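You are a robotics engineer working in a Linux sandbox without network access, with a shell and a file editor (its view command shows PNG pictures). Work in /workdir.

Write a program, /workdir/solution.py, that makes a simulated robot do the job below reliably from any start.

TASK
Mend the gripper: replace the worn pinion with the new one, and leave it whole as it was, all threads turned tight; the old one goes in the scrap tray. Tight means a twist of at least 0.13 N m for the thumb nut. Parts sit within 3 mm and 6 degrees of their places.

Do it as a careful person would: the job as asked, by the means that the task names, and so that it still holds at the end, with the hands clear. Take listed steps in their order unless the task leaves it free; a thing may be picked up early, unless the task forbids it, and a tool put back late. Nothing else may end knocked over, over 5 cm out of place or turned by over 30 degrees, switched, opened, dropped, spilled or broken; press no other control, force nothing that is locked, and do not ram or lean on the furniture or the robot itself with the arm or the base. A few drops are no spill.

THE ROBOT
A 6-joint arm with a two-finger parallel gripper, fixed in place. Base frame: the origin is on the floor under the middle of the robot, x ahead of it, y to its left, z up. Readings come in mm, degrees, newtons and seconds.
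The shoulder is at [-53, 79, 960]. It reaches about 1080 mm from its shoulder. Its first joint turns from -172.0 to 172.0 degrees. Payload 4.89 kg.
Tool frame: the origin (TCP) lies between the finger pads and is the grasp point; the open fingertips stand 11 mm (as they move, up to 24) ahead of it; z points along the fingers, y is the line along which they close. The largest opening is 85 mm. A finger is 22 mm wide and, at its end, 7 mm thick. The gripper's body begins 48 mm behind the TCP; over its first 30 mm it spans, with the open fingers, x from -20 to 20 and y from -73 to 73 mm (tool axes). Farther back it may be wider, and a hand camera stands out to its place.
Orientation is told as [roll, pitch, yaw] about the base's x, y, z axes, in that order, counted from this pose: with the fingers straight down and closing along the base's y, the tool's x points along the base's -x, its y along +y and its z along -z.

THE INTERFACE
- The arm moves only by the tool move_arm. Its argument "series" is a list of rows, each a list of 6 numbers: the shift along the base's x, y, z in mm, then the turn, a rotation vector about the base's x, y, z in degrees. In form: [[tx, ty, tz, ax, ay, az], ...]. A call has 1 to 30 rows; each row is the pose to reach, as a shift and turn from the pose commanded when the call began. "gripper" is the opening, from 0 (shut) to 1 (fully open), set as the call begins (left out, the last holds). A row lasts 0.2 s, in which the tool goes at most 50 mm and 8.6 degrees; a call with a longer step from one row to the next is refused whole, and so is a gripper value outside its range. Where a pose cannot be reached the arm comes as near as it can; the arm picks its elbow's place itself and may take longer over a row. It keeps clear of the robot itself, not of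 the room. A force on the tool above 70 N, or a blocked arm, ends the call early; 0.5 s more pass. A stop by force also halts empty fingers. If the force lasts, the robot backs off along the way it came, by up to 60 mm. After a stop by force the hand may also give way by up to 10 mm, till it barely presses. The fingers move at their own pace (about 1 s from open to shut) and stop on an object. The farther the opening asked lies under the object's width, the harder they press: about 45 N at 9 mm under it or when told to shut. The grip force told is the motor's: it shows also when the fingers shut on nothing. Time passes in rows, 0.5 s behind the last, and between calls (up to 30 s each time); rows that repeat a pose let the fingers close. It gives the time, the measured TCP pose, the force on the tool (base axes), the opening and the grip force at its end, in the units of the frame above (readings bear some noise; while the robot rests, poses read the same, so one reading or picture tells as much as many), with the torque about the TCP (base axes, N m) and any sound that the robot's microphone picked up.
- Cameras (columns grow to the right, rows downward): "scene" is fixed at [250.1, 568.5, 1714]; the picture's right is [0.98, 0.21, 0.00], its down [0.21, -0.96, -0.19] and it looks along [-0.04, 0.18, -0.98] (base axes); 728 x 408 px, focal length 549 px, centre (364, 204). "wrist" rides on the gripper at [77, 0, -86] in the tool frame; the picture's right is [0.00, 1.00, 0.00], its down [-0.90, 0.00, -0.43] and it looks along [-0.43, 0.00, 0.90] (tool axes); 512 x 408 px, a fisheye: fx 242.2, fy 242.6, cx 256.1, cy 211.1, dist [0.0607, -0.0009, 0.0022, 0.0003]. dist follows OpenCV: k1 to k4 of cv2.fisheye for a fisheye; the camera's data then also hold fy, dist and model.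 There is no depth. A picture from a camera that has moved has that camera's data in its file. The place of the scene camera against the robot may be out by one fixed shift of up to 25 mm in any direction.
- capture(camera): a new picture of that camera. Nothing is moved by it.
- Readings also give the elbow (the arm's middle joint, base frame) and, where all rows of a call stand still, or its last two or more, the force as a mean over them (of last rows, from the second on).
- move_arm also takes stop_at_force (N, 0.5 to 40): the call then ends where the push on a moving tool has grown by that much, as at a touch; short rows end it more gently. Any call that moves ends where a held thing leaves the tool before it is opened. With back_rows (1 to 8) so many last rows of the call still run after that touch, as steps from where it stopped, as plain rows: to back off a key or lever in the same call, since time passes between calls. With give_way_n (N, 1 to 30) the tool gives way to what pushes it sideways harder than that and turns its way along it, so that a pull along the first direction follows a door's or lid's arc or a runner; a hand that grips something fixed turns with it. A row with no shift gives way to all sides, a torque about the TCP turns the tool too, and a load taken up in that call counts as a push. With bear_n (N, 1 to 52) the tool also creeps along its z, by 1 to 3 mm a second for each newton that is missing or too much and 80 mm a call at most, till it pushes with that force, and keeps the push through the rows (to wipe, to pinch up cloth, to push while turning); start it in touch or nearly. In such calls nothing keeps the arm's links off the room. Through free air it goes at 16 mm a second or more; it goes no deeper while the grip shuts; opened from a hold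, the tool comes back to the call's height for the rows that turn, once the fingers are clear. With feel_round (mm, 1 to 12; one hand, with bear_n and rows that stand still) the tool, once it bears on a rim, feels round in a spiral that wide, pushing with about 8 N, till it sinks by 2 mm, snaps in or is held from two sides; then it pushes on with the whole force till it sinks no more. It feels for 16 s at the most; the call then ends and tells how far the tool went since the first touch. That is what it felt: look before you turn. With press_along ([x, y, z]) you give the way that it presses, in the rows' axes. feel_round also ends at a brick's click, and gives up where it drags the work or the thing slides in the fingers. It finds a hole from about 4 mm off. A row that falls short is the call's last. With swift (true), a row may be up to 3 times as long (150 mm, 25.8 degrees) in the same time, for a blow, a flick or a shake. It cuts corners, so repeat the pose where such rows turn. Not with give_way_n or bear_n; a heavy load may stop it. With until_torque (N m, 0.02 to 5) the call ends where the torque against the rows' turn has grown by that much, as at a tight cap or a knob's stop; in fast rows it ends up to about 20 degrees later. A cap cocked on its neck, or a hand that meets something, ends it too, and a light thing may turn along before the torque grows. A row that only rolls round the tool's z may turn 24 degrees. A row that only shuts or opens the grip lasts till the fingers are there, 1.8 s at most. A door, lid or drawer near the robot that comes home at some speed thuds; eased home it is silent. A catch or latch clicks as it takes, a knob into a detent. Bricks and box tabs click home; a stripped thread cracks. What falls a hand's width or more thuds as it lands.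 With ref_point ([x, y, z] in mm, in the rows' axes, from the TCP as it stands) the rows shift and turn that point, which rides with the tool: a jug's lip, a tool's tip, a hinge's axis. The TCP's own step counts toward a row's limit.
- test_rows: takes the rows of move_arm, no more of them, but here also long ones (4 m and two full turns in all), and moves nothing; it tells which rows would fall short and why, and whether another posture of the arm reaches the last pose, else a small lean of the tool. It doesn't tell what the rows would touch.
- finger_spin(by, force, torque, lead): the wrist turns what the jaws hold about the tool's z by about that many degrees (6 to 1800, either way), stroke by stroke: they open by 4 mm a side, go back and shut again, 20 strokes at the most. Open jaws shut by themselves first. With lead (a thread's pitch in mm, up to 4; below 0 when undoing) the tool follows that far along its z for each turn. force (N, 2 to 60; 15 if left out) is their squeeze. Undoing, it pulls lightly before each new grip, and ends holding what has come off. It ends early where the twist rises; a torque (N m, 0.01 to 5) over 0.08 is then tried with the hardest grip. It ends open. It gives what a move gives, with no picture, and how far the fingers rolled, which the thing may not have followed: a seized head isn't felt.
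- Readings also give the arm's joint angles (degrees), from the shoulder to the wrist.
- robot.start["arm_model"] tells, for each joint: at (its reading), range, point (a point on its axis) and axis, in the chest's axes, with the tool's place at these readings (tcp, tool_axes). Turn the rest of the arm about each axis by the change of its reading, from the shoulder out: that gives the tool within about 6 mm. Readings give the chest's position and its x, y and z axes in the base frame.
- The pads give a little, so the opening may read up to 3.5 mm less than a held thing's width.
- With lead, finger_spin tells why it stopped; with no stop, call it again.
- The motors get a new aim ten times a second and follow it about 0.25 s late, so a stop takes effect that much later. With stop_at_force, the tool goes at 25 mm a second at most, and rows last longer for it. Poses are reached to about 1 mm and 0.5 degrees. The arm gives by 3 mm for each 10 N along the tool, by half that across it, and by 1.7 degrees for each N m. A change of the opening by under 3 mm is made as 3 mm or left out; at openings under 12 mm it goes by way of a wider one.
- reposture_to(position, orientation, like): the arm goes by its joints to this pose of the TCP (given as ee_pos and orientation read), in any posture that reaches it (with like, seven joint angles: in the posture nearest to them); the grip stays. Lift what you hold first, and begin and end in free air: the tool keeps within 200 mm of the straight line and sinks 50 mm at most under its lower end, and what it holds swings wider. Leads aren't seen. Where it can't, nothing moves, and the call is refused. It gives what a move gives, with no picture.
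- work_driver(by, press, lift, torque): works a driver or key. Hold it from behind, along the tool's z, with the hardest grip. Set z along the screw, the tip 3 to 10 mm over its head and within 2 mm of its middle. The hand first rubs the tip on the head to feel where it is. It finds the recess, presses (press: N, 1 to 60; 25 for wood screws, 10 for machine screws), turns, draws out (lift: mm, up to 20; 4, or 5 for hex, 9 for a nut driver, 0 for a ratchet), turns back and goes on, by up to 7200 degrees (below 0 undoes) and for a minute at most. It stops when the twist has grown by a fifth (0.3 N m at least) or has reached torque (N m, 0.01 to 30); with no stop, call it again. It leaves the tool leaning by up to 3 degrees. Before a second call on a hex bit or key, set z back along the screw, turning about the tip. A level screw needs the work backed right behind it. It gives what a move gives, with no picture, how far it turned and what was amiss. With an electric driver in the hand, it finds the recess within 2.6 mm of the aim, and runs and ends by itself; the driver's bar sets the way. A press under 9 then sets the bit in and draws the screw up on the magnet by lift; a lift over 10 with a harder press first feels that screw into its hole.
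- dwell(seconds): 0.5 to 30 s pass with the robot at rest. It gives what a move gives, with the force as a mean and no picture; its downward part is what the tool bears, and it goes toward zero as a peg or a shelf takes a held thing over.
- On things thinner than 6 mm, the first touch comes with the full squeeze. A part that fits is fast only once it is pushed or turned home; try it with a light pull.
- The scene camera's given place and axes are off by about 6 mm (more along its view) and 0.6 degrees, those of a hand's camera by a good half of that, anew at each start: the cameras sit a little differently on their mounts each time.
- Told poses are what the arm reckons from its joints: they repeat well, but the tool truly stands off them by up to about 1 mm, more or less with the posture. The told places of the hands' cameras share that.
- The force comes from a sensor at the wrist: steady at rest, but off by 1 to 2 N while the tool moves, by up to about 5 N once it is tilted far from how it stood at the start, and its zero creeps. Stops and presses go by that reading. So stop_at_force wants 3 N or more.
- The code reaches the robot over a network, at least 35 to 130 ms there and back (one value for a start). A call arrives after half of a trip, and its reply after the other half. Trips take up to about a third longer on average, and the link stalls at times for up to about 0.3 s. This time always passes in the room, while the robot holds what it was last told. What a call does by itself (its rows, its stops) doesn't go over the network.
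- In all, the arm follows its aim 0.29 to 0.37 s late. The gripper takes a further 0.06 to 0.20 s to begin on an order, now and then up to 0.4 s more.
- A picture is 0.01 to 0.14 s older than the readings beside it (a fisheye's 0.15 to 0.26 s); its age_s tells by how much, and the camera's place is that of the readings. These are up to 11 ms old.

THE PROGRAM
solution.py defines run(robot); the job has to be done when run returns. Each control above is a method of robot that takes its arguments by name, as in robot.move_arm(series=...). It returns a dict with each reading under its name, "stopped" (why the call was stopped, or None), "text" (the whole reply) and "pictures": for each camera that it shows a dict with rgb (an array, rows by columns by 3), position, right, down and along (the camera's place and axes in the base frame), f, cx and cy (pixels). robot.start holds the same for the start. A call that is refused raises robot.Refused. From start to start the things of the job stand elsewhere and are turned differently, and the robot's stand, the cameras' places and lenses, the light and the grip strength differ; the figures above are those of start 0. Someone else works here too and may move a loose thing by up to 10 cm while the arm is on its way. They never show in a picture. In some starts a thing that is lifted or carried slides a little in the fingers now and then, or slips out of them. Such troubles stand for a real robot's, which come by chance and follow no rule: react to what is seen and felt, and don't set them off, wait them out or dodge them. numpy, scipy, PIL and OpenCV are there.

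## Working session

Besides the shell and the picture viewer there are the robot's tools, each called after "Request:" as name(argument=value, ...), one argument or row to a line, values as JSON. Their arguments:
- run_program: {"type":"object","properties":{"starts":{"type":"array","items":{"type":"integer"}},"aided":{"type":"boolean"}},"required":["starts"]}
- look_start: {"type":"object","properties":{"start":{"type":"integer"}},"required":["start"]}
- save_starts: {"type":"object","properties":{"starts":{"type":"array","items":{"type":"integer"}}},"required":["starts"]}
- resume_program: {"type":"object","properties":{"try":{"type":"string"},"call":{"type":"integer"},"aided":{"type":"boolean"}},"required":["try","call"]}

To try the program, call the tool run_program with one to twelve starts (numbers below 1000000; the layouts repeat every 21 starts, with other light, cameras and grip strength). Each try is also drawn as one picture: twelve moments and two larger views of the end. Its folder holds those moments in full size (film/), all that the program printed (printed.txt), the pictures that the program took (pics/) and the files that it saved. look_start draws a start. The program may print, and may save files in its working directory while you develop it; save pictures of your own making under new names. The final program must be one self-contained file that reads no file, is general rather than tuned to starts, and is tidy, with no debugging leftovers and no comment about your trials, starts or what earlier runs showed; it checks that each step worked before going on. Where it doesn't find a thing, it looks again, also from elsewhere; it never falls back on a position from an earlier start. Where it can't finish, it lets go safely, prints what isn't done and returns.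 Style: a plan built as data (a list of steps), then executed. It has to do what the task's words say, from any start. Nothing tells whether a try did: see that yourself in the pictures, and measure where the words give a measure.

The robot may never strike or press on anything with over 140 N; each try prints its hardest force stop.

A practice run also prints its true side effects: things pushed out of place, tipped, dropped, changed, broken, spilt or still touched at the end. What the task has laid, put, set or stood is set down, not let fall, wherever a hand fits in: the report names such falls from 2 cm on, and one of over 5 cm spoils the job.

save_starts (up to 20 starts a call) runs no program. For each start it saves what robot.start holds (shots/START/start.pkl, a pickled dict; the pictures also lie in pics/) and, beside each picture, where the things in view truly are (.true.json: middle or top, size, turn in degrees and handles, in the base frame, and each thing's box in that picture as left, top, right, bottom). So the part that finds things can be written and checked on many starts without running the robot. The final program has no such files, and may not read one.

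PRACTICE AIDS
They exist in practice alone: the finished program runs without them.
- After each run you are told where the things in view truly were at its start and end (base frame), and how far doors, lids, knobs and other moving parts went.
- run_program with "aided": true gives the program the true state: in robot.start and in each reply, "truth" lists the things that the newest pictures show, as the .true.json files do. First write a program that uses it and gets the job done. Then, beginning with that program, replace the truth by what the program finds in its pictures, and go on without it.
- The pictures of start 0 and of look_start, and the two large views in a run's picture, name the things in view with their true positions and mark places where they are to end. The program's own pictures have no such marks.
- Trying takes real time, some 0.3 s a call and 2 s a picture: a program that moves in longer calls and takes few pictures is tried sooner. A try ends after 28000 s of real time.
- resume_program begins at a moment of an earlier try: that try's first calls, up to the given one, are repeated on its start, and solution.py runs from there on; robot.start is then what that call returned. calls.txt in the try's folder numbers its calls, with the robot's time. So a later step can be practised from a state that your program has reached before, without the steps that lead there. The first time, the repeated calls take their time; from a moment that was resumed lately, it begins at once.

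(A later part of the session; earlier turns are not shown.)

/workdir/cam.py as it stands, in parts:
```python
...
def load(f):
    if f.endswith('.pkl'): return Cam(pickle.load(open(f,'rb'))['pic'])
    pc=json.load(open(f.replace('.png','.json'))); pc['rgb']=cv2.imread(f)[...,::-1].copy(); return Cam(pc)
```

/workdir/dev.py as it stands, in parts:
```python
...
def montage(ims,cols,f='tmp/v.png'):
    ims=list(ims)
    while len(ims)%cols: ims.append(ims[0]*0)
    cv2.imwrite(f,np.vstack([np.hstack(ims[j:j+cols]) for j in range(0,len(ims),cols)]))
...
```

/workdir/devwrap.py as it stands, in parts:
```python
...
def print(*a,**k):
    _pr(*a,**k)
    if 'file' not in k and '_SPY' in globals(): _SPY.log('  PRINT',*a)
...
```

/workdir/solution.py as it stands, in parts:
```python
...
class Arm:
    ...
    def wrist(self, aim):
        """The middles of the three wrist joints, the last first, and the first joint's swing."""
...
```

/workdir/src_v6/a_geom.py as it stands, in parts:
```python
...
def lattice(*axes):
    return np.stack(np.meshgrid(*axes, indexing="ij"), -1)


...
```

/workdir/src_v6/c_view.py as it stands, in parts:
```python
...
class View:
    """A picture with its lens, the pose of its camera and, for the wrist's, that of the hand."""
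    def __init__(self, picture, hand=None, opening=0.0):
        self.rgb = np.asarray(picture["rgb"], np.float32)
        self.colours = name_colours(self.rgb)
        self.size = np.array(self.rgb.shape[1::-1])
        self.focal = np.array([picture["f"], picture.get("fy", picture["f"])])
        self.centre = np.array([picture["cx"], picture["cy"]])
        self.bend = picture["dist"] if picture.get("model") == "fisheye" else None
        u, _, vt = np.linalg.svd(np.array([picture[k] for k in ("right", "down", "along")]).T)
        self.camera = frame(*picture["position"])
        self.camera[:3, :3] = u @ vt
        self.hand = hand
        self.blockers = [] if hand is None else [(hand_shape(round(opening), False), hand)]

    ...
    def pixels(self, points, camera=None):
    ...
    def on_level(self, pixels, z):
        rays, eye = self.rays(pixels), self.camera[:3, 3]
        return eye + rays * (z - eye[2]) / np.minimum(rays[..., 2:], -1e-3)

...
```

Request:
run_program(
  starts=[2000,2001,2002,2003,2004,2005,2006,2007,2008,2009,2010,2011],
)

```text
start 2000: the program ran to its end; ended at 835 s after 496 calls; force stops 0; side effects: none; picture: runs/035_start2000/film.png
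truly, at the start (base frame, mm): new pinion middle [94.0, 640.0, 751.0], turned 177.0 degrees; gear cover middle [210.0, 820.0, 835.0], turned 0.0 degrees; thumb nut middle [132.0, 820.0, 850.0], turned 0.0 degrees; gripper finger middle [171.0, 820.0, 876.0], turned 0.0 degrees; thumb nut middle [288.0, 820.0, 850.0], turned 0.0 degrees; gripper finger middle [249.0, 820.0, 876.0], turned -180.0 degrees; scrap tray top [351.0, 812.0, 744.0], turned -146.0 degrees
truly, at the end (base frame, mm): gear cover middle [210.0, 820.0, 835.0], turned 0.0 degrees; thumb nut middle [132.0, 820.0, 850.0], turned 140.0 degrees; gripper finger middle [172.0, 820.0, 876.0], turned 0.0 degrees; thumb nut middle [288.0, 820.0, 850.0], turned 81.0 degrees; gripper finger middle [248.0, 820.0, 876.0], turned -180.0 degrees; worn pinion middle [351.0, 813.0, 755.0], turned -180.0 degrees; scrap tray top [351.0, 812.0, 744.0], turned -146.0 degrees; scrap tray middle [351.0, 812.0, 752.0], turned -146.0 degrees; leaflet middle [228.0, 1115.0, 873.0], turned 6.0 degrees; tennis ball middle [586.0, 785.0, 777.0], turned -13.0 degrees
The gripper is mended, and the worn pinion lies in the scrap tray.

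start 2001: the program ran to its end; ended at 922 s after 547 calls; force stops 0; side effects: none; picture: runs/035_start2001/film.png
truly, at the start (base frame, mm): new pinion middle [373.0, 631.0, 751.0], turned 158.0 degrees; gear cover middle [260.0, 720.0, 835.0], turned 0.0 degrees; toothed slide middle [269.0, 725.0, 835.0], turned -180.0 degrees; thumb nut middle [182.0, 720.0, 850.0], turned 0.0 degrees; gripper finger middle [221.0, 720.0, 876.0], turned 0.0 degrees; thumb nut middle [338.0, 720.0, 850.0], turned 0.0 degrees; gripper finger middle [299.0, 720.0, 876.0], turned -180.0 degrees; scrap tray top [510.0, 610.0, 744.0], turned 0.0 degrees; scrap tray middle [510.0, 610.0, 752.0], turned 0.0 degrees
truly, at the end (base frame, mm): gear cover middle [260.0, 720.0, 835.0], turned 0.0 degrees; thumb nut middle [182.0, 720.0, 850.0], turned 44.0 degrees; gripper finger middle [221.0, 720.0, 876.0], turned 1.0 degrees; thumb nut middle [338.0, 720.0, 850.0], turned 42.0 degrees; gripper finger middle [299.0, 720.0, 876.0], turned -180.0 degrees; worn pinion middle [511.0, 609.0, 755.0], turned -17.0 degrees; scrap tray top [510.0, 610.0, 744.0], turned 0.0 degrees; leaflet middle [167.0, 931.0, 873.0], turned 6.0 degrees; scrap tray middle [510.0, 610.0, 752.0], turned 0.0 degrees; tennis ball middle [639.0, 736.0, 777.0], turned -14.0 degrees; blue dish middle [639.0, 736.0, 751.0], turned -14.0 degrees
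unscrew right nut: it slipped out of the jaws; trying again
The gripper is mended, and the worn pinion lies in the scrap tray.

start 2002: the program ran to its end; ended at 936 s after 527 calls; force stops 0; side effects: none; picture: runs/035_start2002/film.png
truly, at the start (base frame, mm): new pinion middle [303.0, 797.0, 751.0], turned -110.0 degrees; gear cover middle [160.0, 770.0, 835.0], turned 0.0 degrees; thumb nut middle [82.0, 770.0, 850.0], turned 0.0 degrees; gripper finger middle [121.0, 770.0, 876.0], turned 0.0 degrees; thumb nut middle [238.0, 770.0, 850.0], turned 0.0 degrees; gripper finger middle [199.0, 770.0, 876.0], turned -180.0 degrees; scrap tray top [297.0, 697.0, 744.0], turned 6.0 degrees
truly, at the end (base frame, mm): gear cover middle [160.0, 770.0, 835.0], turned 0.0 degrees; thumb nut middle [82.0, 770.0, 850.0], turned 97.0 degrees; gripper finger middle [120.0, 770.0, 876.0], turned 0.0 degrees; thumb nut middle [238.0, 770.0, 850.0], turned 163.0 degrees; gripper finger middle [199.0, 770.0, 876.0], turned -180.0 degrees; worn pinion middle [297.0, 697.0, 755.0], turned 0.0 degrees; scrap tray top [297.0, 697.0, 744.0], turned 6.0 degrees; scrap tray middle [297.0, 697.0, 752.0], turned 6.0 degrees; leaflet middle [29.0, 1021.0, 873.0], turned -7.0 degrees; tennis ball middle [515.0, 801.0, 777.0], turned 11.0 degrees; blue dish middle [515.0, 801.0, 751.0], turned 11.0 degrees
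screw_on left nut: it slipped out of the jaws; trying again
The gripper is mended, and the worn pinion lies in the scrap tray.

start 2003: the program ran to its end; ended at 927 s after 527 calls; force stops 0; side effects: none; picture: runs/035_start2003/film.png
truly, at the start (base frame, mm): new pinion middle [253.0, 934.0, 751.0], turned 68.0 degrees; gear cover middle [210.0, 820.0, 835.0], turned 0.0 degrees; thumb nut middle [132.0, 820.0, 850.0], turned 0.0 degrees; gripper finger middle [171.0, 820.0, 876.0], turned 0.0 degrees; thumb nut middle [288.0, 820.0, 850.0], turned 0.0 degrees; gripper finger middle [249.0, 820.0, 876.0], turned -180.0 degrees; scrap tray top [460.0, 710.0, 744.0], turned 0.0 degrees
truly, at the end (base frame, mm): gear cover middle [210.0, 820.0, 835.0], turned 0.0 degrees; thumb nut middle [132.0, 820.0, 850.0], turned 50.0 degrees; gripper finger middle [172.0, 820.0, 876.0], turned 0.0 degrees; thumb nut middle [288.0, 820.0, 850.0], turned 84.0 degrees; gripper finger middle [249.0, 820.0, 876.0], turned -180.0 degrees; worn pinion middle [460.0, 712.0, 755.0], turned 0.0 degrees; scrap tray top [460.0, 710.0, 744.0], turned 0.0 degrees; leaflet middle [195.0, 1102.0, 873.0], turned 9.0 degrees; scrap tray middle [460.0, 710.0, 752.0], turned 0.0 degrees; tennis ball middle [520.0, 922.0, 777.0], turned 14.0 degrees; blue dish middle [520.0, 922.0, 751.0], turned 14.0 degrees
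put_in cover: the jaws shut to 0 mm, not to about 26 mm; trying again
The gripper is mended, and the worn pinion lies in the scrap tray.

start 2004: the program ran to its end; ended at 886 s after 508 calls; force stops 0; side effects: none; picture: runs/035_start2004/film.png
truly, at the start (base frame, mm): new pinion middle [86.0, 651.0, 751.0], turned -63.0 degrees; gear cover middle [260.0, 720.0, 835.0], turned 0.0 degrees; toothed slide middle [269.0, 725.0, 835.0], turned -180.0 degrees; thumb nut middle [182.0, 720.0, 850.0], turned 0.0 degrees; gripper finger middle [221.0, 720.0, 876.0], turned 0.0 degrees; thumb nut middle [338.0, 720.0, 850.0], turned 0.0 degrees; gripper finger middle [299.0, 720.0, 876.0], turned -180.0 degrees; scrap tray top [510.0, 610.0, 744.0], turned 0.0 degrees
truly, at the end (base frame, mm): gear cover middle [260.0, 720.0, 835.0], turned 0.0 degrees; thumb nut middle [182.0, 720.0, 850.0], turned 43.0 degrees; gripper finger middle [221.0, 720.0, 876.0], turned 0.0 degrees; thumb nut middle [338.0, 720.0, 850.0], turned -13.0 degrees; gripper finger middle [299.0, 720.0, 876.0], turned 180.0 degrees; worn pinion middle [510.0, 610.0, 755.0], turned 0.0 degrees; scrap tray top [510.0, 610.0, 744.0], turned 0.0 degrees; leaflet middle [212.0, 936.0, 873.0], turned -19.0 degrees; tennis ball middle [553.0, 782.0, 777.0], turned -18.0 degrees; scrap tray middle [510.0, 610.0, 752.0], turned 0.0 degrees; blue dish middle [553.0, 782.0, 751.0], turned -18.0 degrees
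screw_on left nut: the jaws shut to 0 mm, not to about 21 mm; trying again
The gripper is mended, and the worn pinion lies in the scrap tray.

start 2005: the program ran to its end; ended at 858 s after 493 calls; force stops 0; side effects: none; picture: runs/035_start2005/film.png
truly, at the start (base frame, mm): new pinion middle [26.0, 791.0, 751.0], turned 50.0 degrees; gear cover middle [160.0, 770.0, 835.0], turned 0.0 degrees; toothed slide middle [169.0, 775.0, 835.0], turned -180.0 degrees; thumb nut middle [82.0, 770.0, 850.0], turned 0.0 degrees; gripper finger middle [121.0, 770.0, 876.0], turned 0.0 degrees; thumb nut middle [238.0, 770.0, 850.0], turned 0.0 degrees; gripper finger middle [199.0, 770.0, 876.0], turned -180.0 degrees; scrap tray top [334.0, 770.0, 744.0], turned -24.0 degrees
truly, at the end (base frame, mm): gear cover middle [160.0, 770.0, 835.0], turned 0.0 degrees; thumb nut middle [82.0, 770.0, 850.0], turned 55.0 degrees; gripper finger middle [121.0, 770.0, 876.0], turned 0.0 degrees; thumb nut middle [238.0, 770.0, 850.0], turned 41.0 degrees; gripper finger middle [199.0, 770.0, 876.0], turned -180.0 degrees; worn pinion middle [334.0, 772.0, 755.0], turned -30.0 degrees; scrap tray top [334.0, 770.0, 744.0], turned -24.0 degrees; leaflet middle [211.0, 1024.0, 873.0], turned 6.0 degrees; scrap tray middle [334.0, 770.0, 752.0], turned -24.0 degrees
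The gripper is mended, and the worn pinion lies in the scrap tray.

start 2006: the program ran to its end; ended at 953 s after 513 calls; force stops 0; side effects: none; picture: runs/035_start2006/film.png
truly, at the start (base frame, mm): new pinion middle [210.0, 642.0, 751.0], turned 28.0 degrees; gear cover middle [110.0, 820.0, 835.0], turned 0.0 degrees; thumb nut middle [32.0, 820.0, 850.0], turned 0.0 degrees; gripper finger middle [71.0, 820.0, 876.0], turned 0.0 degrees; thumb nut middle [188.0, 820.0, 850.0], turned 0.0 degrees; gripper finger middle [149.0, 820.0, 876.0], turned -180.0 degrees; scrap tray top [262.0, 802.0, 744.0], turned 123.0 degrees
truly, at the end (base frame, mm): gear cover middle [110.0, 820.0, 835.0], turned 0.0 degrees; thumb nut middle [32.0, 820.0, 850.0], turned 15.0 degrees; gripper finger middle [72.0, 820.0, 876.0], turned 0.0 degrees; thumb nut middle [188.0, 820.0, 850.0], turned 133.0 degrees; gripper finger middle [148.0, 820.0, 876.0], turned -180.0 degrees; worn pinion middle [263.0, 802.0, 755.0], turned 30.0 degrees; scrap tray top [262.0, 802.0, 744.0], turned 123.0 degrees; leaflet middle [147.0, 1019.0, 873.0], turned 8.0 degrees; scrap tray middle [262.0, 802.0, 752.0], turned 123.0 degrees
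put_in cover: the jaws shut to 0 mm, not to about 26 mm; trying again
The gripper is mended, and the worn pinion lies in the scrap tray.

start 2007: the program ran to its end; ended at 856 s after 495 calls; force stops 0; side effects: none; picture: runs/035_start2007/film.png
truly, at the start (base frame, mm): new pinion middle [211.0, 605.0, 751.0], turned 91.0 degrees; gear cover middle [160.0, 770.0, 835.0], turned 0.0 degrees; thumb nut middle [82.0, 770.0, 850.0], turned 0.0 degrees; gripper finger middle [121.0, 770.0, 876.0], turned 0.0 degrees; thumb nut middle [238.0, 770.0, 850.0], turned 0.0 degrees; gripper finger middle [199.0, 770.0, 876.0], turned -180.0 degrees; scrap tray top [298.0, 752.0, 744.0], turned -72.0 degrees
truly, at the end (base frame, mm): gear cover middle [160.0, 770.0, 835.0], turned 0.0 degrees; thumb nut middle [82.0, 770.0, 850.0], turned 52.0 degrees; gripper finger middle [122.0, 770.0, 876.0], turned 0.0 degrees; thumb nut middle [238.0, 770.0, 850.0], turned 41.0 degrees; gripper finger middle [199.0, 770.0, 876.0], turned 180.0 degrees; worn pinion middle [312.0, 744.0, 755.0], turned 6.0 degrees; scrap tray top [298.0, 752.0, 744.0], turned -72.0 degrees; leaflet middle [80.0, 1011.0, 873.0], turned 15.0 degrees; scrap tray middle [298.0, 752.0, 752.0], turned -72.0 degrees
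The gripper is mended, and the worn pinion lies in the scrap tray.

start 2008: the program ran to its end; ended at 1052 s after 575 calls; force stops 0; side effects: none; picture: runs/035_start2008/film.png
truly, at the start (base frame, mm): new pinion middle [89.0, 715.0, 751.0], turned -126.0 degrees; gear cover middle [260.0, 820.0, 835.0], turned 0.0 degrees; thumb nut middle [182.0, 820.0, 850.0], turned 0.0 degrees; gripper finger middle [221.0, 820.0, 876.0], turned 0.0 degrees; thumb nut middle [338.0, 820.0, 850.0], turned 0.0 degrees; gripper finger middle [299.0, 820.0, 876.0], turned -180.0 degrees; scrap tray top [280.0, 713.0, 744.0], turned -7.0 degrees
truly, at the end (base frame, mm): gear cover middle [260.0, 820.0, 835.0], turned 0.0 degrees; thumb nut middle [182.0, 820.0, 850.0], turned -41.0 degrees; gripper finger middle [222.0, 820.0, 876.0], turned 0.0 degrees; thumb nut middle [338.0, 820.0, 850.0], turned 39.0 degrees; gripper finger middle [299.0, 820.0, 876.0], turned -180.0 degrees; worn pinion middle [281.0, 712.0, 755.0], turned 0.0 degrees; scrap tray top [280.0, 713.0, 744.0], turned -7.0 degrees; leaflet middle [287.0, 1012.0, 873.0], turned 3.0 degrees; scrap tray middle [280.0, 713.0, 752.0], turned -7.0 degrees; tennis ball middle [640.0, 819.0, 777.0], turned -6.0 degrees; blue dish middle [640.0, 819.0, 751.0], turned -6.0 degrees
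remove left finger: it has slid in the jaws; trying again
unscrew left nut: it slipped out of the jaws; trying again
click_on right finger: it slipped out of the jaws; trying again
The gripper is mended, and the worn pinion lies in the scrap tray.

start 2009: the program ran to its end; ended at 892 s after 513 calls; force stops 0; side effects: none; picture: runs/035_start2009/film.png
truly, at the start (base frame, mm): new pinion middle [362.0, 494.0, 751.0], turned -82.0 degrees; gear cover middle [622.0, 467.0, 835.0], turned -45.0 degrees; toothed slide middle [632.0, 464.0, 835.0], turned 135.0 degrees; thumb nut middle [567.0, 522.0, 850.0], turned -45.0 degrees; gripper finger middle [595.0, 494.0, 876.0], turned -45.0 degrees; thumb nut middle [677.0, 412.0, 850.0], turned -45.0 degrees; gripper finger middle [650.0, 439.0, 876.0], turned 135.0 degrees; scrap tray top [721.0, 212.0, 744.0], turned -45.0 degrees; scrap tray middle [721.0, 212.0, 752.0], turned -45.0 degrees
truly, at the end (base frame, mm): gear cover middle [622.0, 467.0, 835.0], turned -45.0 degrees; thumb nut middle [567.0, 522.0, 850.0], turned -155.0 degrees; gripper finger middle [596.0, 493.0, 876.0], turned -45.0 degrees; thumb nut middle [677.0, 412.0, 850.0], turned 87.0 degrees; gripper finger middle [649.0, 439.0, 876.0], turned 135.0 degrees; worn pinion middle [722.0, 212.0, 755.0], turned -45.0 degrees; scrap tray top [721.0, 212.0, 744.0], turned -45.0 degrees; leaflet middle [776.0, 695.0, 873.0], turned -46.0 degrees; scrap tray middle [721.0, 212.0, 752.0], turned -45.0 degrees; tennis ball middle [971.0, 364.0, 777.0], turned -27.0 degrees; blue dish middle [971.0, 364.0, 751.0], turned -27.0 degrees
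put_in new pinion: the jaws shut to 0 mm, not to about 16 mm; trying again
The gripper is mended, and the worn pinion lies in the scrap tray.

start 2010: the program ran to its end; ended at 884 s after 506 calls; force stops 0; side effects: none; picture: runs/035_start2010/film.png
truly, at the start (base frame, mm): new pinion middle [25.0, 539.0, 751.0], turned -162.0 degrees; gear cover middle [160.0, 720.0, 835.0], turned 0.0 degrees; toothed slide middle [151.0, 715.0, 835.0], turned 0.0 degrees; toothed slide middle [169.0, 725.0, 835.0], turned -180.0 degrees; thumb nut middle [82.0, 720.0, 850.0], turned 0.0 degrees; gripper finger middle [121.0, 720.0, 876.0], turned 0.0 degrees; thumb nut middle [238.0, 720.0, 850.0], turned 0.0 degrees; gripper finger middle [199.0, 720.0, 876.0], turned -180.0 degrees; scrap tray top [183.0, 589.0, 744.0], turned 16.0 degrees
truly, at the end (base frame, mm): gear cover middle [160.0, 720.0, 835.0], turned 0.0 degrees; thumb nut middle [82.0, 720.0, 850.0], turned -112.0 degrees; gripper finger middle [121.0, 720.0, 876.0], turned 0.0 degrees; thumb nut middle [238.0, 720.0, 850.0], turned 43.0 degrees; gripper finger middle [199.0, 720.0, 876.0], turned -180.0 degrees; worn pinion middle [182.0, 589.0, 755.0], turned 0.0 degrees; scrap tray top [183.0, 589.0, 744.0], turned 16.0 degrees; scrap tray middle [183.0, 589.0, 752.0], turned 16.0 degrees; leaflet middle [94.0, 984.0, 873.0], turned -14.0 degrees
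The gripper is mended, and the worn pinion lies in the scrap tray.

start 2011: the program ran to its end; ended at 988 s after 564 calls; force stops 0; side effects: none; picture: runs/035_start2011/film.png
truly, at the start (base frame, mm): new pinion middle [317.0, 602.0, 751.0], turned -48.0 degrees; gear cover middle [210.0, 720.0, 835.0], turned 0.0 degrees; thumb nut middle [132.0, 720.0, 850.0], turned 0.0 degrees; gripper finger middle [171.0, 720.0, 876.0], turned 0.0 degrees; thumb nut middle [288.0, 720.0, 850.0], turned 0.0 degrees; gripper finger middle [249.0, 720.0, 876.0], turned -180.0 degrees; scrap tray top [460.0, 610.0, 744.0], turned 0.0 degrees
truly, at the end (base frame, mm): gear cover middle [210.0, 720.0, 835.0], turned 0.0 degrees; thumb nut middle [132.0, 720.0, 850.0], turned 51.0 degrees; gripper finger middle [171.0, 720.0, 876.0], turned 0.0 degrees; thumb nut middle [288.0, 720.0, 850.0], turned 65.0 degrees; gripper finger middle [249.0, 720.0, 876.0], turned -180.0 degrees; worn pinion middle [460.0, 611.0, 755.0], turned 0.0 degrees; scrap tray top [460.0, 610.0, 744.0], turned 0.0 degrees; leaflet middle [158.0, 985.0, 873.0], turned -2.0 degrees; scrap tray middle [460.0, 610.0, 752.0], turned 0.0 degrees
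remove right finger: it has slid in the jaws; trying again
remove right finger: it slipped out of the jaws; trying again
screw_on left nut: the jaws shut to 0 mm, not to about 21 mm; trying again
click_on left finger: it has slid in the jaws; trying again
The gripper is mended, and the worn pinion lies in the scrap tray.
```

View /workdir/runs/035_start2008/film.png

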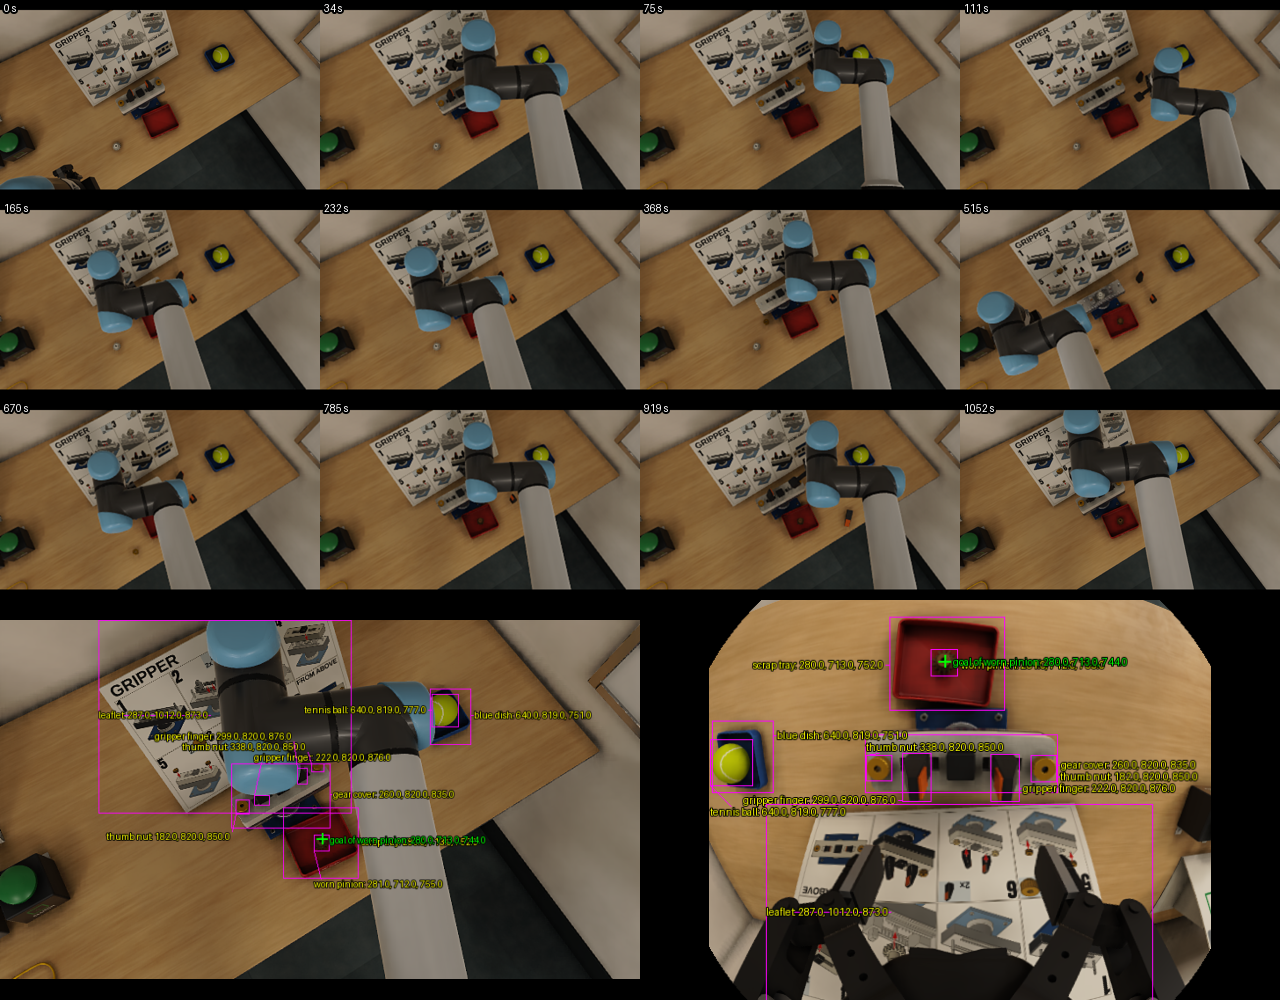

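```bash
cd /workdir; ls runs/035_start2008 runs/035_start2008/film; head -c 1500 runs/035_start2008/calls.txt; cat runs/035_start2008/printed.txt
```

```text
runs/035_start2008:
calls.txt
film
film.png
pics
printed.txt
solution.py

runs/035_start2008/film:
00_0s.png
01_34s.png
02_75s.png
03_111s.png
04_165s.png
05_232s.png
06_368s.png
07_515s.png
08_670s.png
09_785s.png
10_919s.png
11_1052s.png
1 0.1 s capture
2 5.2 s move_arm
3 6.3 s dwell
4 6.5 s capture
5 10.0 s move_arm
6 11.1 s dwell
7 11.2 s capture
8 14.8 s move_arm
9 15.9 s dwell
10 16.0 s capture
11 20.1 s move_arm
12 21.2 s dwell
13 21.3 s capture
14 24.9 s move_arm
15 26.1 s dwell
16 26.2 s capture
17 29.8 s move_arm
18 30.9 s dwell
19 31.0 s capture
20 33.5 s move_arm
21 34.6 s dwell
22 34.8 s capture
23 42.0 s move_arm
24 42.9 s move_arm
25 47.6 s move_arm
26 48.8 s move_arm
27 52.7 s move_arm
28 59.5 s move_arm
29 60.6 s dwell
30 60.7 s capture
31 61.9 s move_arm
32 62.9 s move_arm
33 66.7 s move_arm
34 68.0 s move_arm
35 69.1 s dwell
36 69.2 s capture
37 70.9 s move_arm
38 74.6 s move_arm
39 75.7 s dwell
40 75.8 s capture
41 78.3 s move_arm
42 80.2 s move_arm
43 81.3 s dwell
44 81.4 s capture
45 83.1 s move_arm
46 86.1 s move_arm
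47 87.2 s move_arm
48 88.4 s move_arm
49 89.5 s dwell
50 89.6 s capture
51 91.2 s move_arm
52 97.3 s move_arm
53 98.5 s dwell
54 98.6 s capture
55 99.7 s move_arm
56 103.5 s move_arm
57 105.1 s move_arm
58 106.2 s dwell
59 106.3 s capture
60 107.9 s move_arm
61 110.7 s move_arm
62 111.8 s dwell
63 111.9 s capture
64 113.8 s move_arm
65 117.0 s move_arm
66 118.3 s move_arm
67 119.5 s move_arm
68 120.6 s dwell
69 120.7 s capture
70 122.2 s move_arm
71 128.8 s move_arm
72 129.9 s dwell
73 130.1 s capture
74 133.1 s move_arm
75 134.2 s dwell
76 134.3 s capture
77 137.0 s move_arm
78 137.9 s move_arm
79 138.9 s move_arm
80 140.9 s move_arm
81 142.4 s move_arm
82 146.4 s move_arm
8remove left finger: it has slid in the jaws; trying again
unscrew left nut: it slipped out of the jaws; trying again
click_on right finger: it slipped out of the jaws; trying again
The gripper is mended, and the worn pinion lies in the scrap tray.
```

Request:
run_program(
  starts=[2012,2013,2014,2015,2016,2017,2018,2019,2020,30001,41234,777777],
)

```text
start 2012: the program ran to its end; ended at 920 s after 532 calls; force stops 0; side effects: none; picture: runs/036_start2012/film.png
truly, at the start (base frame, mm): new pinion middle [585.0, 632.0, 751.0], turned 36.0 degrees; gear cover middle [728.0, 502.0, 835.0], turned -45.0 degrees; thumb nut middle [673.0, 557.0, 850.0], turned -45.0 degrees; gripper finger middle [701.0, 530.0, 876.0], turned -45.0 degrees; thumb nut middle [783.0, 447.0, 850.0], turned -45.0 degrees; gripper finger middle [756.0, 475.0, 876.0], turned 135.0 degrees; scrap tray top [676.0, 372.0, 744.0], turned -133.0 degrees
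truly, at the end (base frame, mm): gear cover middle [728.0, 502.0, 835.0], turned -45.0 degrees; thumb nut middle [673.0, 557.0, 850.0], turned 10.0 degrees; gripper finger middle [702.0, 529.0, 876.0], turned -45.0 degrees; thumb nut middle [783.0, 447.0, 850.0], turned -4.0 degrees; gripper finger middle [755.0, 475.0, 876.0], turned 135.0 degrees; worn pinion middle [675.0, 373.0, 755.0], turned -45.0 degrees; scrap tray top [676.0, 372.0, 744.0], turned -133.0 degrees; scrap tray middle [676.0, 372.0, 752.0], turned -133.0 degrees; leaflet middle [864.0, 790.0, 873.0], turned -38.0 degrees; tennis ball middle [960.0, 224.0, 777.0], turned -78.0 degrees; blue dish middle [960.0, 224.0, 751.0], turned -78.0 degrees
put_in cover: the jaws shut to 0 mm, not to about 26 mm; trying again
click_on left finger: it has slid in the jaws; trying again
The gripper is mended, and the worn pinion lies in the scrap tray.

start 2013: the program ran to its end; ended at 904 s after 502 calls; force stops 0; side effects: none; picture: runs/036_start2013/film.png
truly, at the start (base frame, mm): new pinion middle [184.0, 684.0, 751.0], turned 79.0 degrees; gear cover middle [160.0, 820.0, 835.0], turned 0.0 degrees; thumb nut middle [82.0, 820.0, 850.0], turned 0.0 degrees; gripper finger middle [121.0, 820.0, 876.0], turned 0.0 degrees; thumb nut middle [238.0, 820.0, 850.0], turned 0.0 degrees; gripper finger middle [199.0, 820.0, 876.0], turned -180.0 degrees; scrap tray top [410.0, 710.0, 744.0], turned 0.0 degrees
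truly, at the end (base frame, mm): gear cover middle [160.0, 820.0, 835.0], turned 0.0 degrees; thumb nut middle [82.0, 820.0, 850.0], turned -153.0 degrees; gripper finger middle [122.0, 820.0, 876.0], turned 0.0 degrees; thumb nut middle [238.0, 820.0, 850.0], turned 42.0 degrees; gripper finger middle [198.0, 820.0, 876.0], turned -180.0 degrees; worn pinion middle [409.0, 711.0, 755.0], turned 0.0 degrees; scrap tray top [410.0, 710.0, 744.0], turned 0.0 degrees; leaflet middle [181.0, 1074.0, 873.0], turned -16.0 degrees; scrap tray middle [410.0, 710.0, 752.0], turned 0.0 degrees
The gripper is mended, and the worn pinion lies in the scrap tray.

start 2014: the program ran to its end; ended at 912 s after 508 calls; force stops 0; side effects: none; picture: runs/036_start2014/film.png
truly, at the start (base frame, mm): new pinion middle [80.0, 765.0, 751.0], turned 52.0 degrees; gear cover middle [160.0, 870.0, 835.0], turned 0.0 degrees; toothed slide middle [151.0, 865.0, 835.0], turned 0.0 degrees; thumb nut middle [82.0, 870.0, 850.0], turned 0.0 degrees; gripper finger middle [121.0, 870.0, 876.0], turned 0.0 degrees; thumb nut middle [238.0, 870.0, 850.0], turned 0.0 degrees; gripper finger middle [199.0, 870.0, 876.0], turned -180.0 degrees; scrap tray top [317.0, 864.0, 744.0], turned -112.0 degrees
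truly, at the end (base frame, mm): gear cover middle [160.0, 870.0, 835.0], turned 0.0 degrees; thumb nut middle [82.0, 870.0, 850.0], turned 9.0 degrees; gripper finger middle [121.0, 870.0, 876.0], turned 0.0 degrees; thumb nut middle [238.0, 870.0, 850.0], turned -167.0 degrees; gripper finger middle [199.0, 870.0, 876.0], turned -180.0 degrees; worn pinion middle [312.0, 853.0, 755.0], turned 30.0 degrees; scrap tray top [317.0, 864.0, 744.0], turned -112.0 degrees; scrap tray middle [317.0, 864.0, 752.0], turned -112.0 degrees; leaflet middle [111.0, 1127.0, 873.0], turned 15.0 degrees; tennis ball middle [507.0, 845.0, 777.0], turned 9.0 degrees; blue dish middle [507.0, 845.0, 751.0], turned 9.0 degrees
The gripper is mended, and the worn pinion lies in the scrap tray.

start 2015: the program ran to its end; ended at 874 s after 492 calls; force stops 0; side effects: none; picture: runs/036_start2015/film.png
truly, at the start (base frame, mm): new pinion middle [58.0, 719.0, 751.0], turned -43.0 degrees; gear cover middle [210.0, 720.0, 835.0], turned 0.0 degrees; thumb nut middle [132.0, 720.0, 850.0], turned 0.0 degrees; gripper finger middle [171.0, 720.0, 876.0], turned 0.0 degrees; thumb nut middle [288.0, 720.0, 850.0], turned 0.0 degrees; gripper finger middle [249.0, 720.0, 876.0], turned -180.0 degrees; scrap tray top [460.0, 610.0, 744.0], turned 0.0 degrees
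truly, at the end (base frame, mm): gear cover middle [210.0, 720.0, 835.0], turned 0.0 degrees; thumb nut middle [132.0, 720.0, 850.0], turned 51.0 degrees; gripper finger middle [172.0, 720.0, 876.0], turned 0.0 degrees; thumb nut middle [288.0, 720.0, 850.0], turned 36.0 degrees; gripper finger middle [248.0, 720.0, 876.0], turned -180.0 degrees; worn pinion middle [461.0, 612.0, 755.0], turned 0.0 degrees; scrap tray top [460.0, 610.0, 744.0], turned 0.0 degrees; leaflet middle [301.0, 947.0, 873.0], turned 17.0 degrees; scrap tray middle [460.0, 610.0, 752.0], turned 0.0 degrees
The gripper is mended, and the worn pinion lies in the scrap tray.

start 2016: the program ran to its end; ended at 897 s after 510 calls; force stops 0; side effects: none; picture: runs/036_start2016/film.png
truly, at the start (base frame, mm): new pinion middle [141.0, 609.0, 751.0], turned 129.0 degrees; gear cover middle [210.0, 770.0, 835.0], turned 0.0 degrees; thumb nut middle [132.0, 770.0, 850.0], turned 0.0 degrees; gripper finger middle [171.0, 770.0, 876.0], turned 0.0 degrees; thumb nut middle [288.0, 770.0, 850.0], turned 0.0 degrees; gripper finger middle [249.0, 770.0, 876.0], turned -180.0 degrees; scrap tray top [353.0, 766.0, 744.0], turned 94.0 degrees
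truly, at the end (base frame, mm): gear cover middle [210.0, 770.0, 835.0], turned 0.0 degrees; thumb nut middle [132.0, 770.0, 850.0], turned 49.0 degrees; gripper finger middle [171.0, 770.0, 876.0], turned 0.0 degrees; thumb nut middle [288.0, 770.0, 850.0], turned 140.0 degrees; gripper finger middle [249.0, 770.0, 876.0], turned 180.0 degrees; worn pinion middle [353.0, 768.0, 755.0], turned 180.0 degrees; scrap tray top [353.0, 766.0, 744.0], turned 94.0 degrees; scrap tray middle [353.0, 766.0, 752.0], turned 94.0 degrees; leaflet middle [96.0, 1033.0, 873.0], turned 16.0 degrees
screw_on right nut: the jaws shut to 0 mm, not to about 21 mm; trying again
The gripper is mended, and the worn pinion lies in the scrap tray.

start 2017: the program ran to its end; ended at 881 s after 499 calls; force stops 0; side effects: none; picture: runs/036_start2017/film.png
truly, at the start (base frame, mm): new pinion middle [25.0, 796.0, 751.0], turned 143.0 degrees; gear cover middle [210.0, 870.0, 835.0], turned 0.0 degrees; thumb nut middle [132.0, 870.0, 850.0], turned 0.0 degrees; gripper finger middle [171.0, 870.0, 876.0], turned 0.0 degrees; thumb nut middle [288.0, 870.0, 850.0], turned 0.0 degrees; gripper finger middle [249.0, 870.0, 876.0], turned -180.0 degrees; scrap tray top [460.0, 760.0, 744.0], turned 0.0 degrees
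truly, at the end (base frame, mm): gear cover middle [210.0, 870.0, 835.0], turned 0.0 degrees; thumb nut middle [132.0, 870.0, 850.0], turned 51.0 degrees; gripper finger middle [172.0, 870.0, 876.0], turned 0.0 degrees; thumb nut middle [288.0, 870.0, 850.0], turned 86.0 degrees; gripper finger middle [249.0, 870.0, 876.0], turned -180.0 degrees; worn pinion middle [460.0, 759.0, 755.0], turned 0.0 degrees; scrap tray top [460.0, 760.0, 744.0], turned 0.0 degrees; leaflet middle [137.0, 1106.0, 873.0], turned -2.0 degrees; scrap tray middle [460.0, 760.0, 752.0], turned 0.0 degrees
The gripper is mended, and the worn pinion lies in the scrap tray.

start 2018: the program ran to its end; ended at 916 s after 523 calls; force stops 0; side effects: none; picture: runs/036_start2018/film.png
truly, at the start (base frame, mm): new pinion middle [246.0, 850.0, 751.0], turned 117.0 degrees; gear cover middle [310.0, 770.0, 835.0], turned 0.0 degrees; toothed slide middle [319.0, 775.0, 835.0], turned -180.0 degrees; thumb nut middle [232.0, 770.0, 850.0], turned 0.0 degrees; gripper finger middle [271.0, 770.0, 876.0], turned 0.0 degrees; thumb nut middle [388.0, 770.0, 850.0], turned 0.0 degrees; gripper finger middle [349.0, 770.0, 876.0], turned -180.0 degrees; scrap tray top [560.0, 660.0, 744.0], turned 0.0 degrees
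truly, at the end (base frame, mm): gear cover middle [310.0, 770.0, 835.0], turned 0.0 degrees; thumb nut middle [232.0, 770.0, 850.0], turned 45.0 degrees; gripper finger middle [271.0, 770.0, 876.0], turned 0.0 degrees; thumb nut middle [388.0, 770.0, 850.0], turned 32.0 degrees; gripper finger middle [350.0, 770.0, 876.0], turned -180.0 degrees; worn pinion middle [558.0, 660.0, 755.0], turned 0.0 degrees; scrap tray top [560.0, 660.0, 744.0], turned 0.0 degrees; leaflet middle [273.0, 1056.0, 873.0], turned 15.0 degrees; scrap tray middle [560.0, 660.0, 752.0], turned 0.0 degrees
click_on right finger: it has slid in the jaws; trying again
The gripper is mended, and the worn pinion lies in the scrap tray.

start 2019: the program ran to its end; ended at 848 s after 499 calls; force stops 0; side effects: none; picture: runs/036_start2019/film.png
truly, at the start (base frame, mm): new pinion middle [70.0, 689.0, 751.0], turned -178.0 degrees; gear cover middle [210.0, 820.0, 835.0], turned 0.0 degrees; toothed slide middle [219.0, 825.0, 835.0], turned -180.0 degrees; thumb nut middle [132.0, 820.0, 850.0], turned 0.0 degrees; gripper finger middle [171.0, 820.0, 876.0], turned 0.0 degrees; thumb nut middle [288.0, 820.0, 850.0], turned 0.0 degrees; gripper finger middle [249.0, 820.0, 876.0], turned -180.0 degrees; scrap tray top [372.0, 804.0, 744.0], turned -158.0 degrees
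truly, at the end (base frame, mm): gear cover middle [210.0, 820.0, 835.0], turned 0.0 degrees; thumb nut middle [132.0, 820.0, 850.0], turned -115.0 degrees; gripper finger middle [172.0, 820.0, 876.0], turned 0.0 degrees; thumb nut middle [288.0, 820.0, 850.0], turned 23.0 degrees; gripper finger middle [248.0, 820.0, 876.0], turned -180.0 degrees; worn pinion middle [372.0, 804.0, 755.0], turned 30.0 degrees; scrap tray top [372.0, 804.0, 744.0], turned -158.0 degrees; leaflet middle [277.0, 1071.0, 873.0], turned -3.0 degrees; scrap tray middle [372.0, 804.0, 752.0], turned -158.0 degrees; tennis ball middle [562.0, 777.0, 777.0], turned 23.0 degrees; blue dish middle [562.0, 777.0, 751.0], turned 23.0 degrees
The gripper is mended, and the worn pinion lies in the scrap tray.

start 2020: the program ran to its end; ended at 920 s after 518 calls; force stops 0; side effects: none; picture: runs/036_start2020/film.png
truly, at the start (base frame, mm): new pinion middle [459.0, 509.0, 751.0], turned -75.0 degrees; gear cover middle [728.0, 502.0, 835.0], turned -45.0 degrees; thumb nut middle [673.0, 557.0, 850.0], turned -45.0 degrees; gripper finger middle [701.0, 529.0, 876.0], turned -45.0 degrees; thumb nut middle [783.0, 447.0, 850.0], turned -45.0 degrees; gripper finger middle [756.0, 475.0, 876.0], turned 135.0 degrees; scrap tray top [827.0, 247.0, 744.0], turned -45.0 degrees
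truly, at the end (base frame, mm): gear cover middle [728.0, 502.0, 835.0], turned -45.0 degrees; thumb nut middle [673.0, 557.0, 850.0], turned 20.0 degrees; gripper finger middle [701.0, 529.0, 876.0], turned -45.0 degrees; thumb nut middle [783.0, 447.0, 850.0], turned -3.0 degrees; gripper finger middle [755.0, 475.0, 876.0], turned 135.0 degrees; worn pinion middle [827.0, 248.0, 755.0], turned -45.0 degrees; scrap tray top [827.0, 247.0, 744.0], turned -45.0 degrees; leaflet middle [852.0, 686.0, 873.0], turned -43.0 degrees; scrap tray middle [827.0, 247.0, 752.0], turned -45.0 degrees; tennis ball middle [973.0, 292.0, 777.0], turned -13.0 degrees; blue dish middle [973.0, 292.0, 751.0], turned -13.0 degrees
The gripper is mended, and the worn pinion lies in the scrap tray.

start 30001: the program ran to its end; ended at 930 s after 522 calls; force stops 0; side effects: none; picture: runs/036_start30001/film.png
truly, at the start (base frame, mm): new pinion middle [89.0, 715.0, 751.0], turned -126.0 degrees; gear cover middle [260.0, 820.0, 835.0], turned 0.0 degrees; thumb nut middle [182.0, 820.0, 850.0], turned 0.0 degrees; gripper finger middle [221.0, 820.0, 876.0], turned 0.0 degrees; thumb nut middle [338.0, 820.0, 850.0], turned 0.0 degrees; gripper finger middle [299.0, 820.0, 876.0], turned -180.0 degrees; scrap tray top [280.0, 713.0, 744.0], turned -7.0 degrees
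truly, at the end (base frame, mm): gear cover middle [260.0, 820.0, 835.0], turned 0.0 degrees; thumb nut middle [182.0, 820.0, 850.0], turned 45.0 degrees; gripper finger middle [221.0, 820.0, 876.0], turned 0.0 degrees; thumb nut middle [338.0, 820.0, 850.0], turned 35.0 degrees; gripper finger middle [299.0, 820.0, 876.0], turned -180.0 degrees; worn pinion middle [279.0, 712.0, 755.0], turned 0.0 degrees; scrap tray top [280.0, 713.0, 744.0], turned -7.0 degrees; leaflet middle [287.0, 1012.0, 873.0], turned 3.0 degrees; scrap tray middle [280.0, 713.0, 752.0], turned -7.0 degrees; tennis ball middle [640.0, 819.0, 777.0], turned -6.0 degrees
screw_on right nut: the jaws shut to 0 mm, not to about 21 mm; trying again
The gripper is mended, and the worn pinion lies in the scrap tray.

start 41234: the program ran to its end; ended at 905 s after 506 calls; force stops 0; side effects: none; picture: runs/036_start41234/film.png
truly, at the start (base frame, mm): new pinion middle [210.0, 642.0, 751.0], turned 28.0 degrees; gear cover middle [110.0, 820.0, 835.0], turned 0.0 degrees; toothed slide middle [119.0, 825.0, 835.0], turned -180.0 degrees; thumb nut middle [32.0, 820.0, 850.0], turned 0.0 degrees; gripper finger middle [71.0, 820.0, 876.0], turned 0.0 degrees; thumb nut middle [188.0, 820.0, 850.0], turned 0.0 degrees; gripper finger middle [149.0, 820.0, 876.0], turned -180.0 degrees; scrap tray top [262.0, 802.0, 744.0], turned 123.0 degrees
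truly, at the end (base frame, mm): gear cover middle [110.0, 820.0, 835.0], turned 0.0 degrees; thumb nut middle [32.0, 820.0, 850.0], turned 15.0 degrees; gripper finger middle [72.0, 820.0, 876.0], turned 0.0 degrees; thumb nut middle [188.0, 820.0, 850.0], turned 150.0 degrees; gripper finger middle [148.0, 820.0, 876.0], turned 180.0 degrees; worn pinion middle [262.0, 803.0, 755.0], turned 30.0 degrees; scrap tray top [262.0, 802.0, 744.0], turned 123.0 degrees; leaflet middle [147.0, 1019.0, 873.0], turned 8.0 degrees; scrap tray middle [262.0, 802.0, 752.0], turned 123.0 degrees
The gripper is mended, and the worn pinion lies in the scrap tray.

start 777777: the program ran to its end; ended at 843 s after 503 calls; force stops 0; side effects: none; picture: runs/036_start777777/film.png
truly, at the start (base frame, mm): new pinion middle [141.0, 609.0, 751.0], turned 129.0 degrees; gear cover middle [210.0, 770.0, 835.0], turned 0.0 degrees; thumb nut middle [132.0, 770.0, 850.0], turned 0.0 degrees; gripper finger middle [171.0, 770.0, 876.0], turned 0.0 degrees; thumb nut middle [288.0, 770.0, 850.0], turned 0.0 degrees; gripper finger middle [249.0, 770.0, 876.0], turned -180.0 degrees; scrap tray top [353.0, 766.0, 744.0], turned 94.0 degrees
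truly, at the end (base frame, mm): gear cover middle [210.0, 770.0, 835.0], turned 0.0 degrees; thumb nut middle [132.0, 770.0, 850.0], turned 49.0 degrees; gripper finger middle [172.0, 770.0, 876.0], turned 0.0 degrees; thumb nut middle [288.0, 770.0, 850.0], turned 51.0 degrees; gripper finger middle [248.0, 770.0, 876.0], turned -180.0 degrees; worn pinion middle [354.0, 767.0, 755.0], turned -180.0 degrees; scrap tray top [353.0, 766.0, 744.0], turned 94.0 degrees; scrap tray middle [353.0, 766.0, 752.0], turned 94.0 degrees; leaflet middle [96.0, 1033.0, 873.0], turned 16.0 degrees
The gripper is mended, and the worn pinion lies in the scrap tray.
```

```bash
cd /workdir && cmp solution.py final_v2.py && cmp solution.py runs/036_start2012/solution.py && cmp solution.py runs/035_start2000/solution.py && echo same; cat runs/03[56]*/printed.txt | sed 's/.*: //' | sed 's/to about.*//' | sort | uniq -c; for p in "slipped" "has slid" "shut to 0"; do echo "$p: $(grep -l "$p" runs/03[56]*/printed.txt | wc -l) tries"; done; ls runs/036_start2012/pics | head -5; ls runs/036_start2012/pics | wc -l
cat > t25.py <<'EOF'
exec(open('dev.py').read())
ends=[];pins=[]
for d in sorted(glob.glob('runs/03[56]_start*')):
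    fs=sorted(glob.glob(d+'/pics/*wrist.png'))
    im=cv2.imread(fs[-1]); c=im[20:240,106:406].copy(); c=cv2.resize(c,(240,176)); cv2.putText(c,d.split('start')[1],(3,14),0,.5,(0,255,0),1); ends.append(c)
montage(ends,6)
EOF
python3 t25.py
```

```text
same
     24 The gripper is mended, and the worn pinion lies in the scrap tray.
      5 it has slid in the jaws; trying again
      5 it slipped out of the jaws; trying again
      8 the jaws shut to 0 mm, not 
slipped: 4 tries
has slid: 4 tries
shut to 0: 8 tries
000_scene.json
000_scene.png
000_wrist.json
000_wrist.png
001_scene.json
142
```

View /workdir/tmp/v.png

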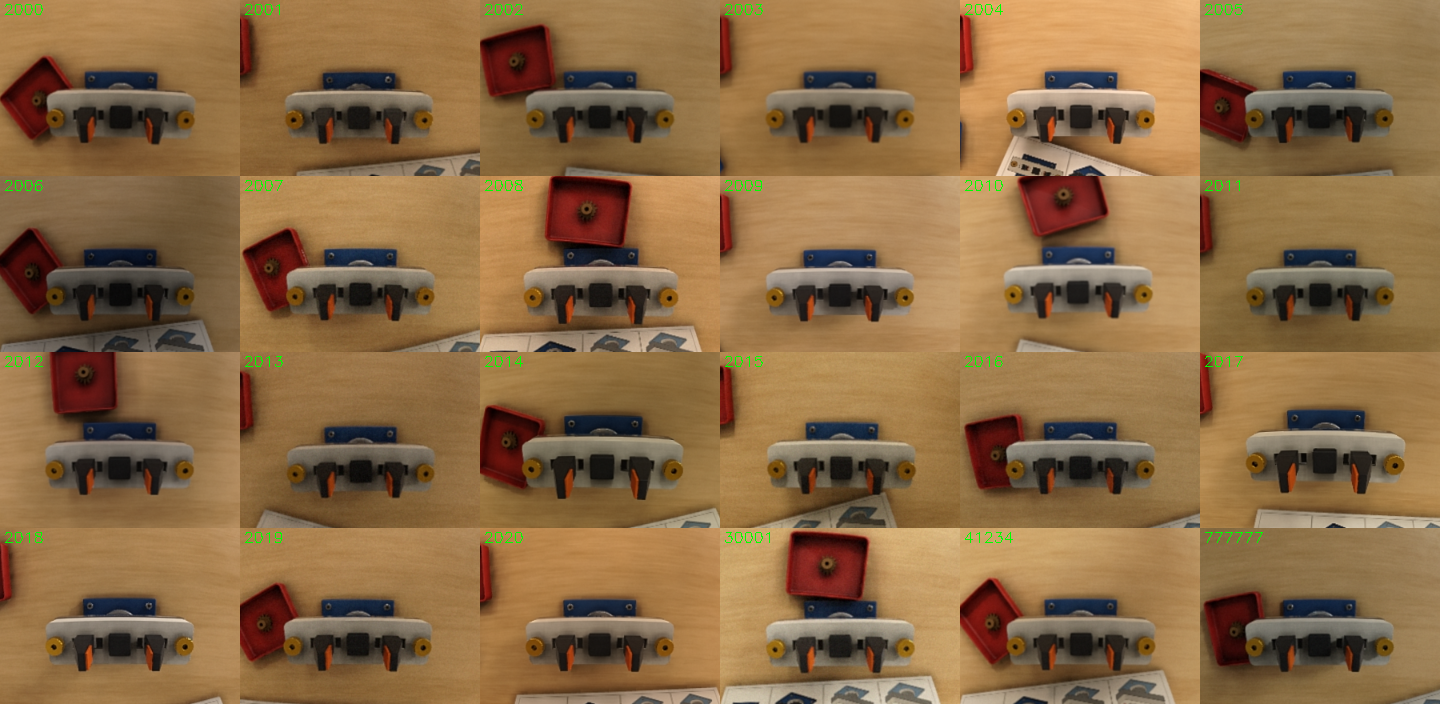

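```bash
cd /workdir && cat > t26.py <<'EOF'
exec(open('dev.py').read())
ims=[]
for d in sorted(glob.glob('runs/03[56]_start*')):
    txt=open(d+'/printed.txt').read()
    if 'shut to 0' not in txt: continue
    fs=sorted(glob.glob(d+'/pics/*wrist.json')); J=[json.load(open(f)) for f in fs]; P=np.array([j['position'] for j in J])
    ks=[k for k in range(30,len(P)-8) if 900<P[k,2]<960 and 985<P[k+1,2]<1010 and np.linalg.norm((P[k]-P[k+1])[:2])<90]
    print(d,ks,[l for l in txt.split('\n') if 'shut' in l][0][:22])
    for k in ks[-1:]:
        # both pictures laid flat on the bench round the point under the first one's jaws
        c=None
        for q in (k,k+1):
            pic=dict(J[q]); pic['rgb']=cv2.imread(fs[q][:-4]+'png')[...,::-1]; v=View(pic)
            if c is None: c=v.on_level(np.array([256,225.]),755)
            g=lattice(c[0]+np.arange(-130,130),c[1]+np.arange(130,-130,-1),[755.])[:,:,0].swapaxes(0,1)
            im=cv2.remap(pic['rgb'][...,::-1].copy(),v.pixels(g).astype(np.float32),None,cv2.INTER_LINEAR)
            cv2.drawMarker(im,(130,130),(0,255,0)); cv2.putText(im,d.split('start')[1]+(' before' if q==k else ' after'),(3,14),0,.5,(0,255,0),1); ims.append(im)
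montage(ims,4)
EOF
python3 t26.py
```

```text
runs/035_start2003 [37] put_in cover: the jaws
runs/035_start2004 [37] screw_on left nut: the
runs/035_start2006 [37] put_in cover: the jaws
runs/035_start2009 [37] put_in new pinion: the
runs/035_start2011 [44] screw_on left nut: the
runs/036_start2012 [37] put_in cover: the jaws
runs/036_start2016 [37] screw_on right nut: th
runs/036_start30001 [37] screw_on right nut: th
```

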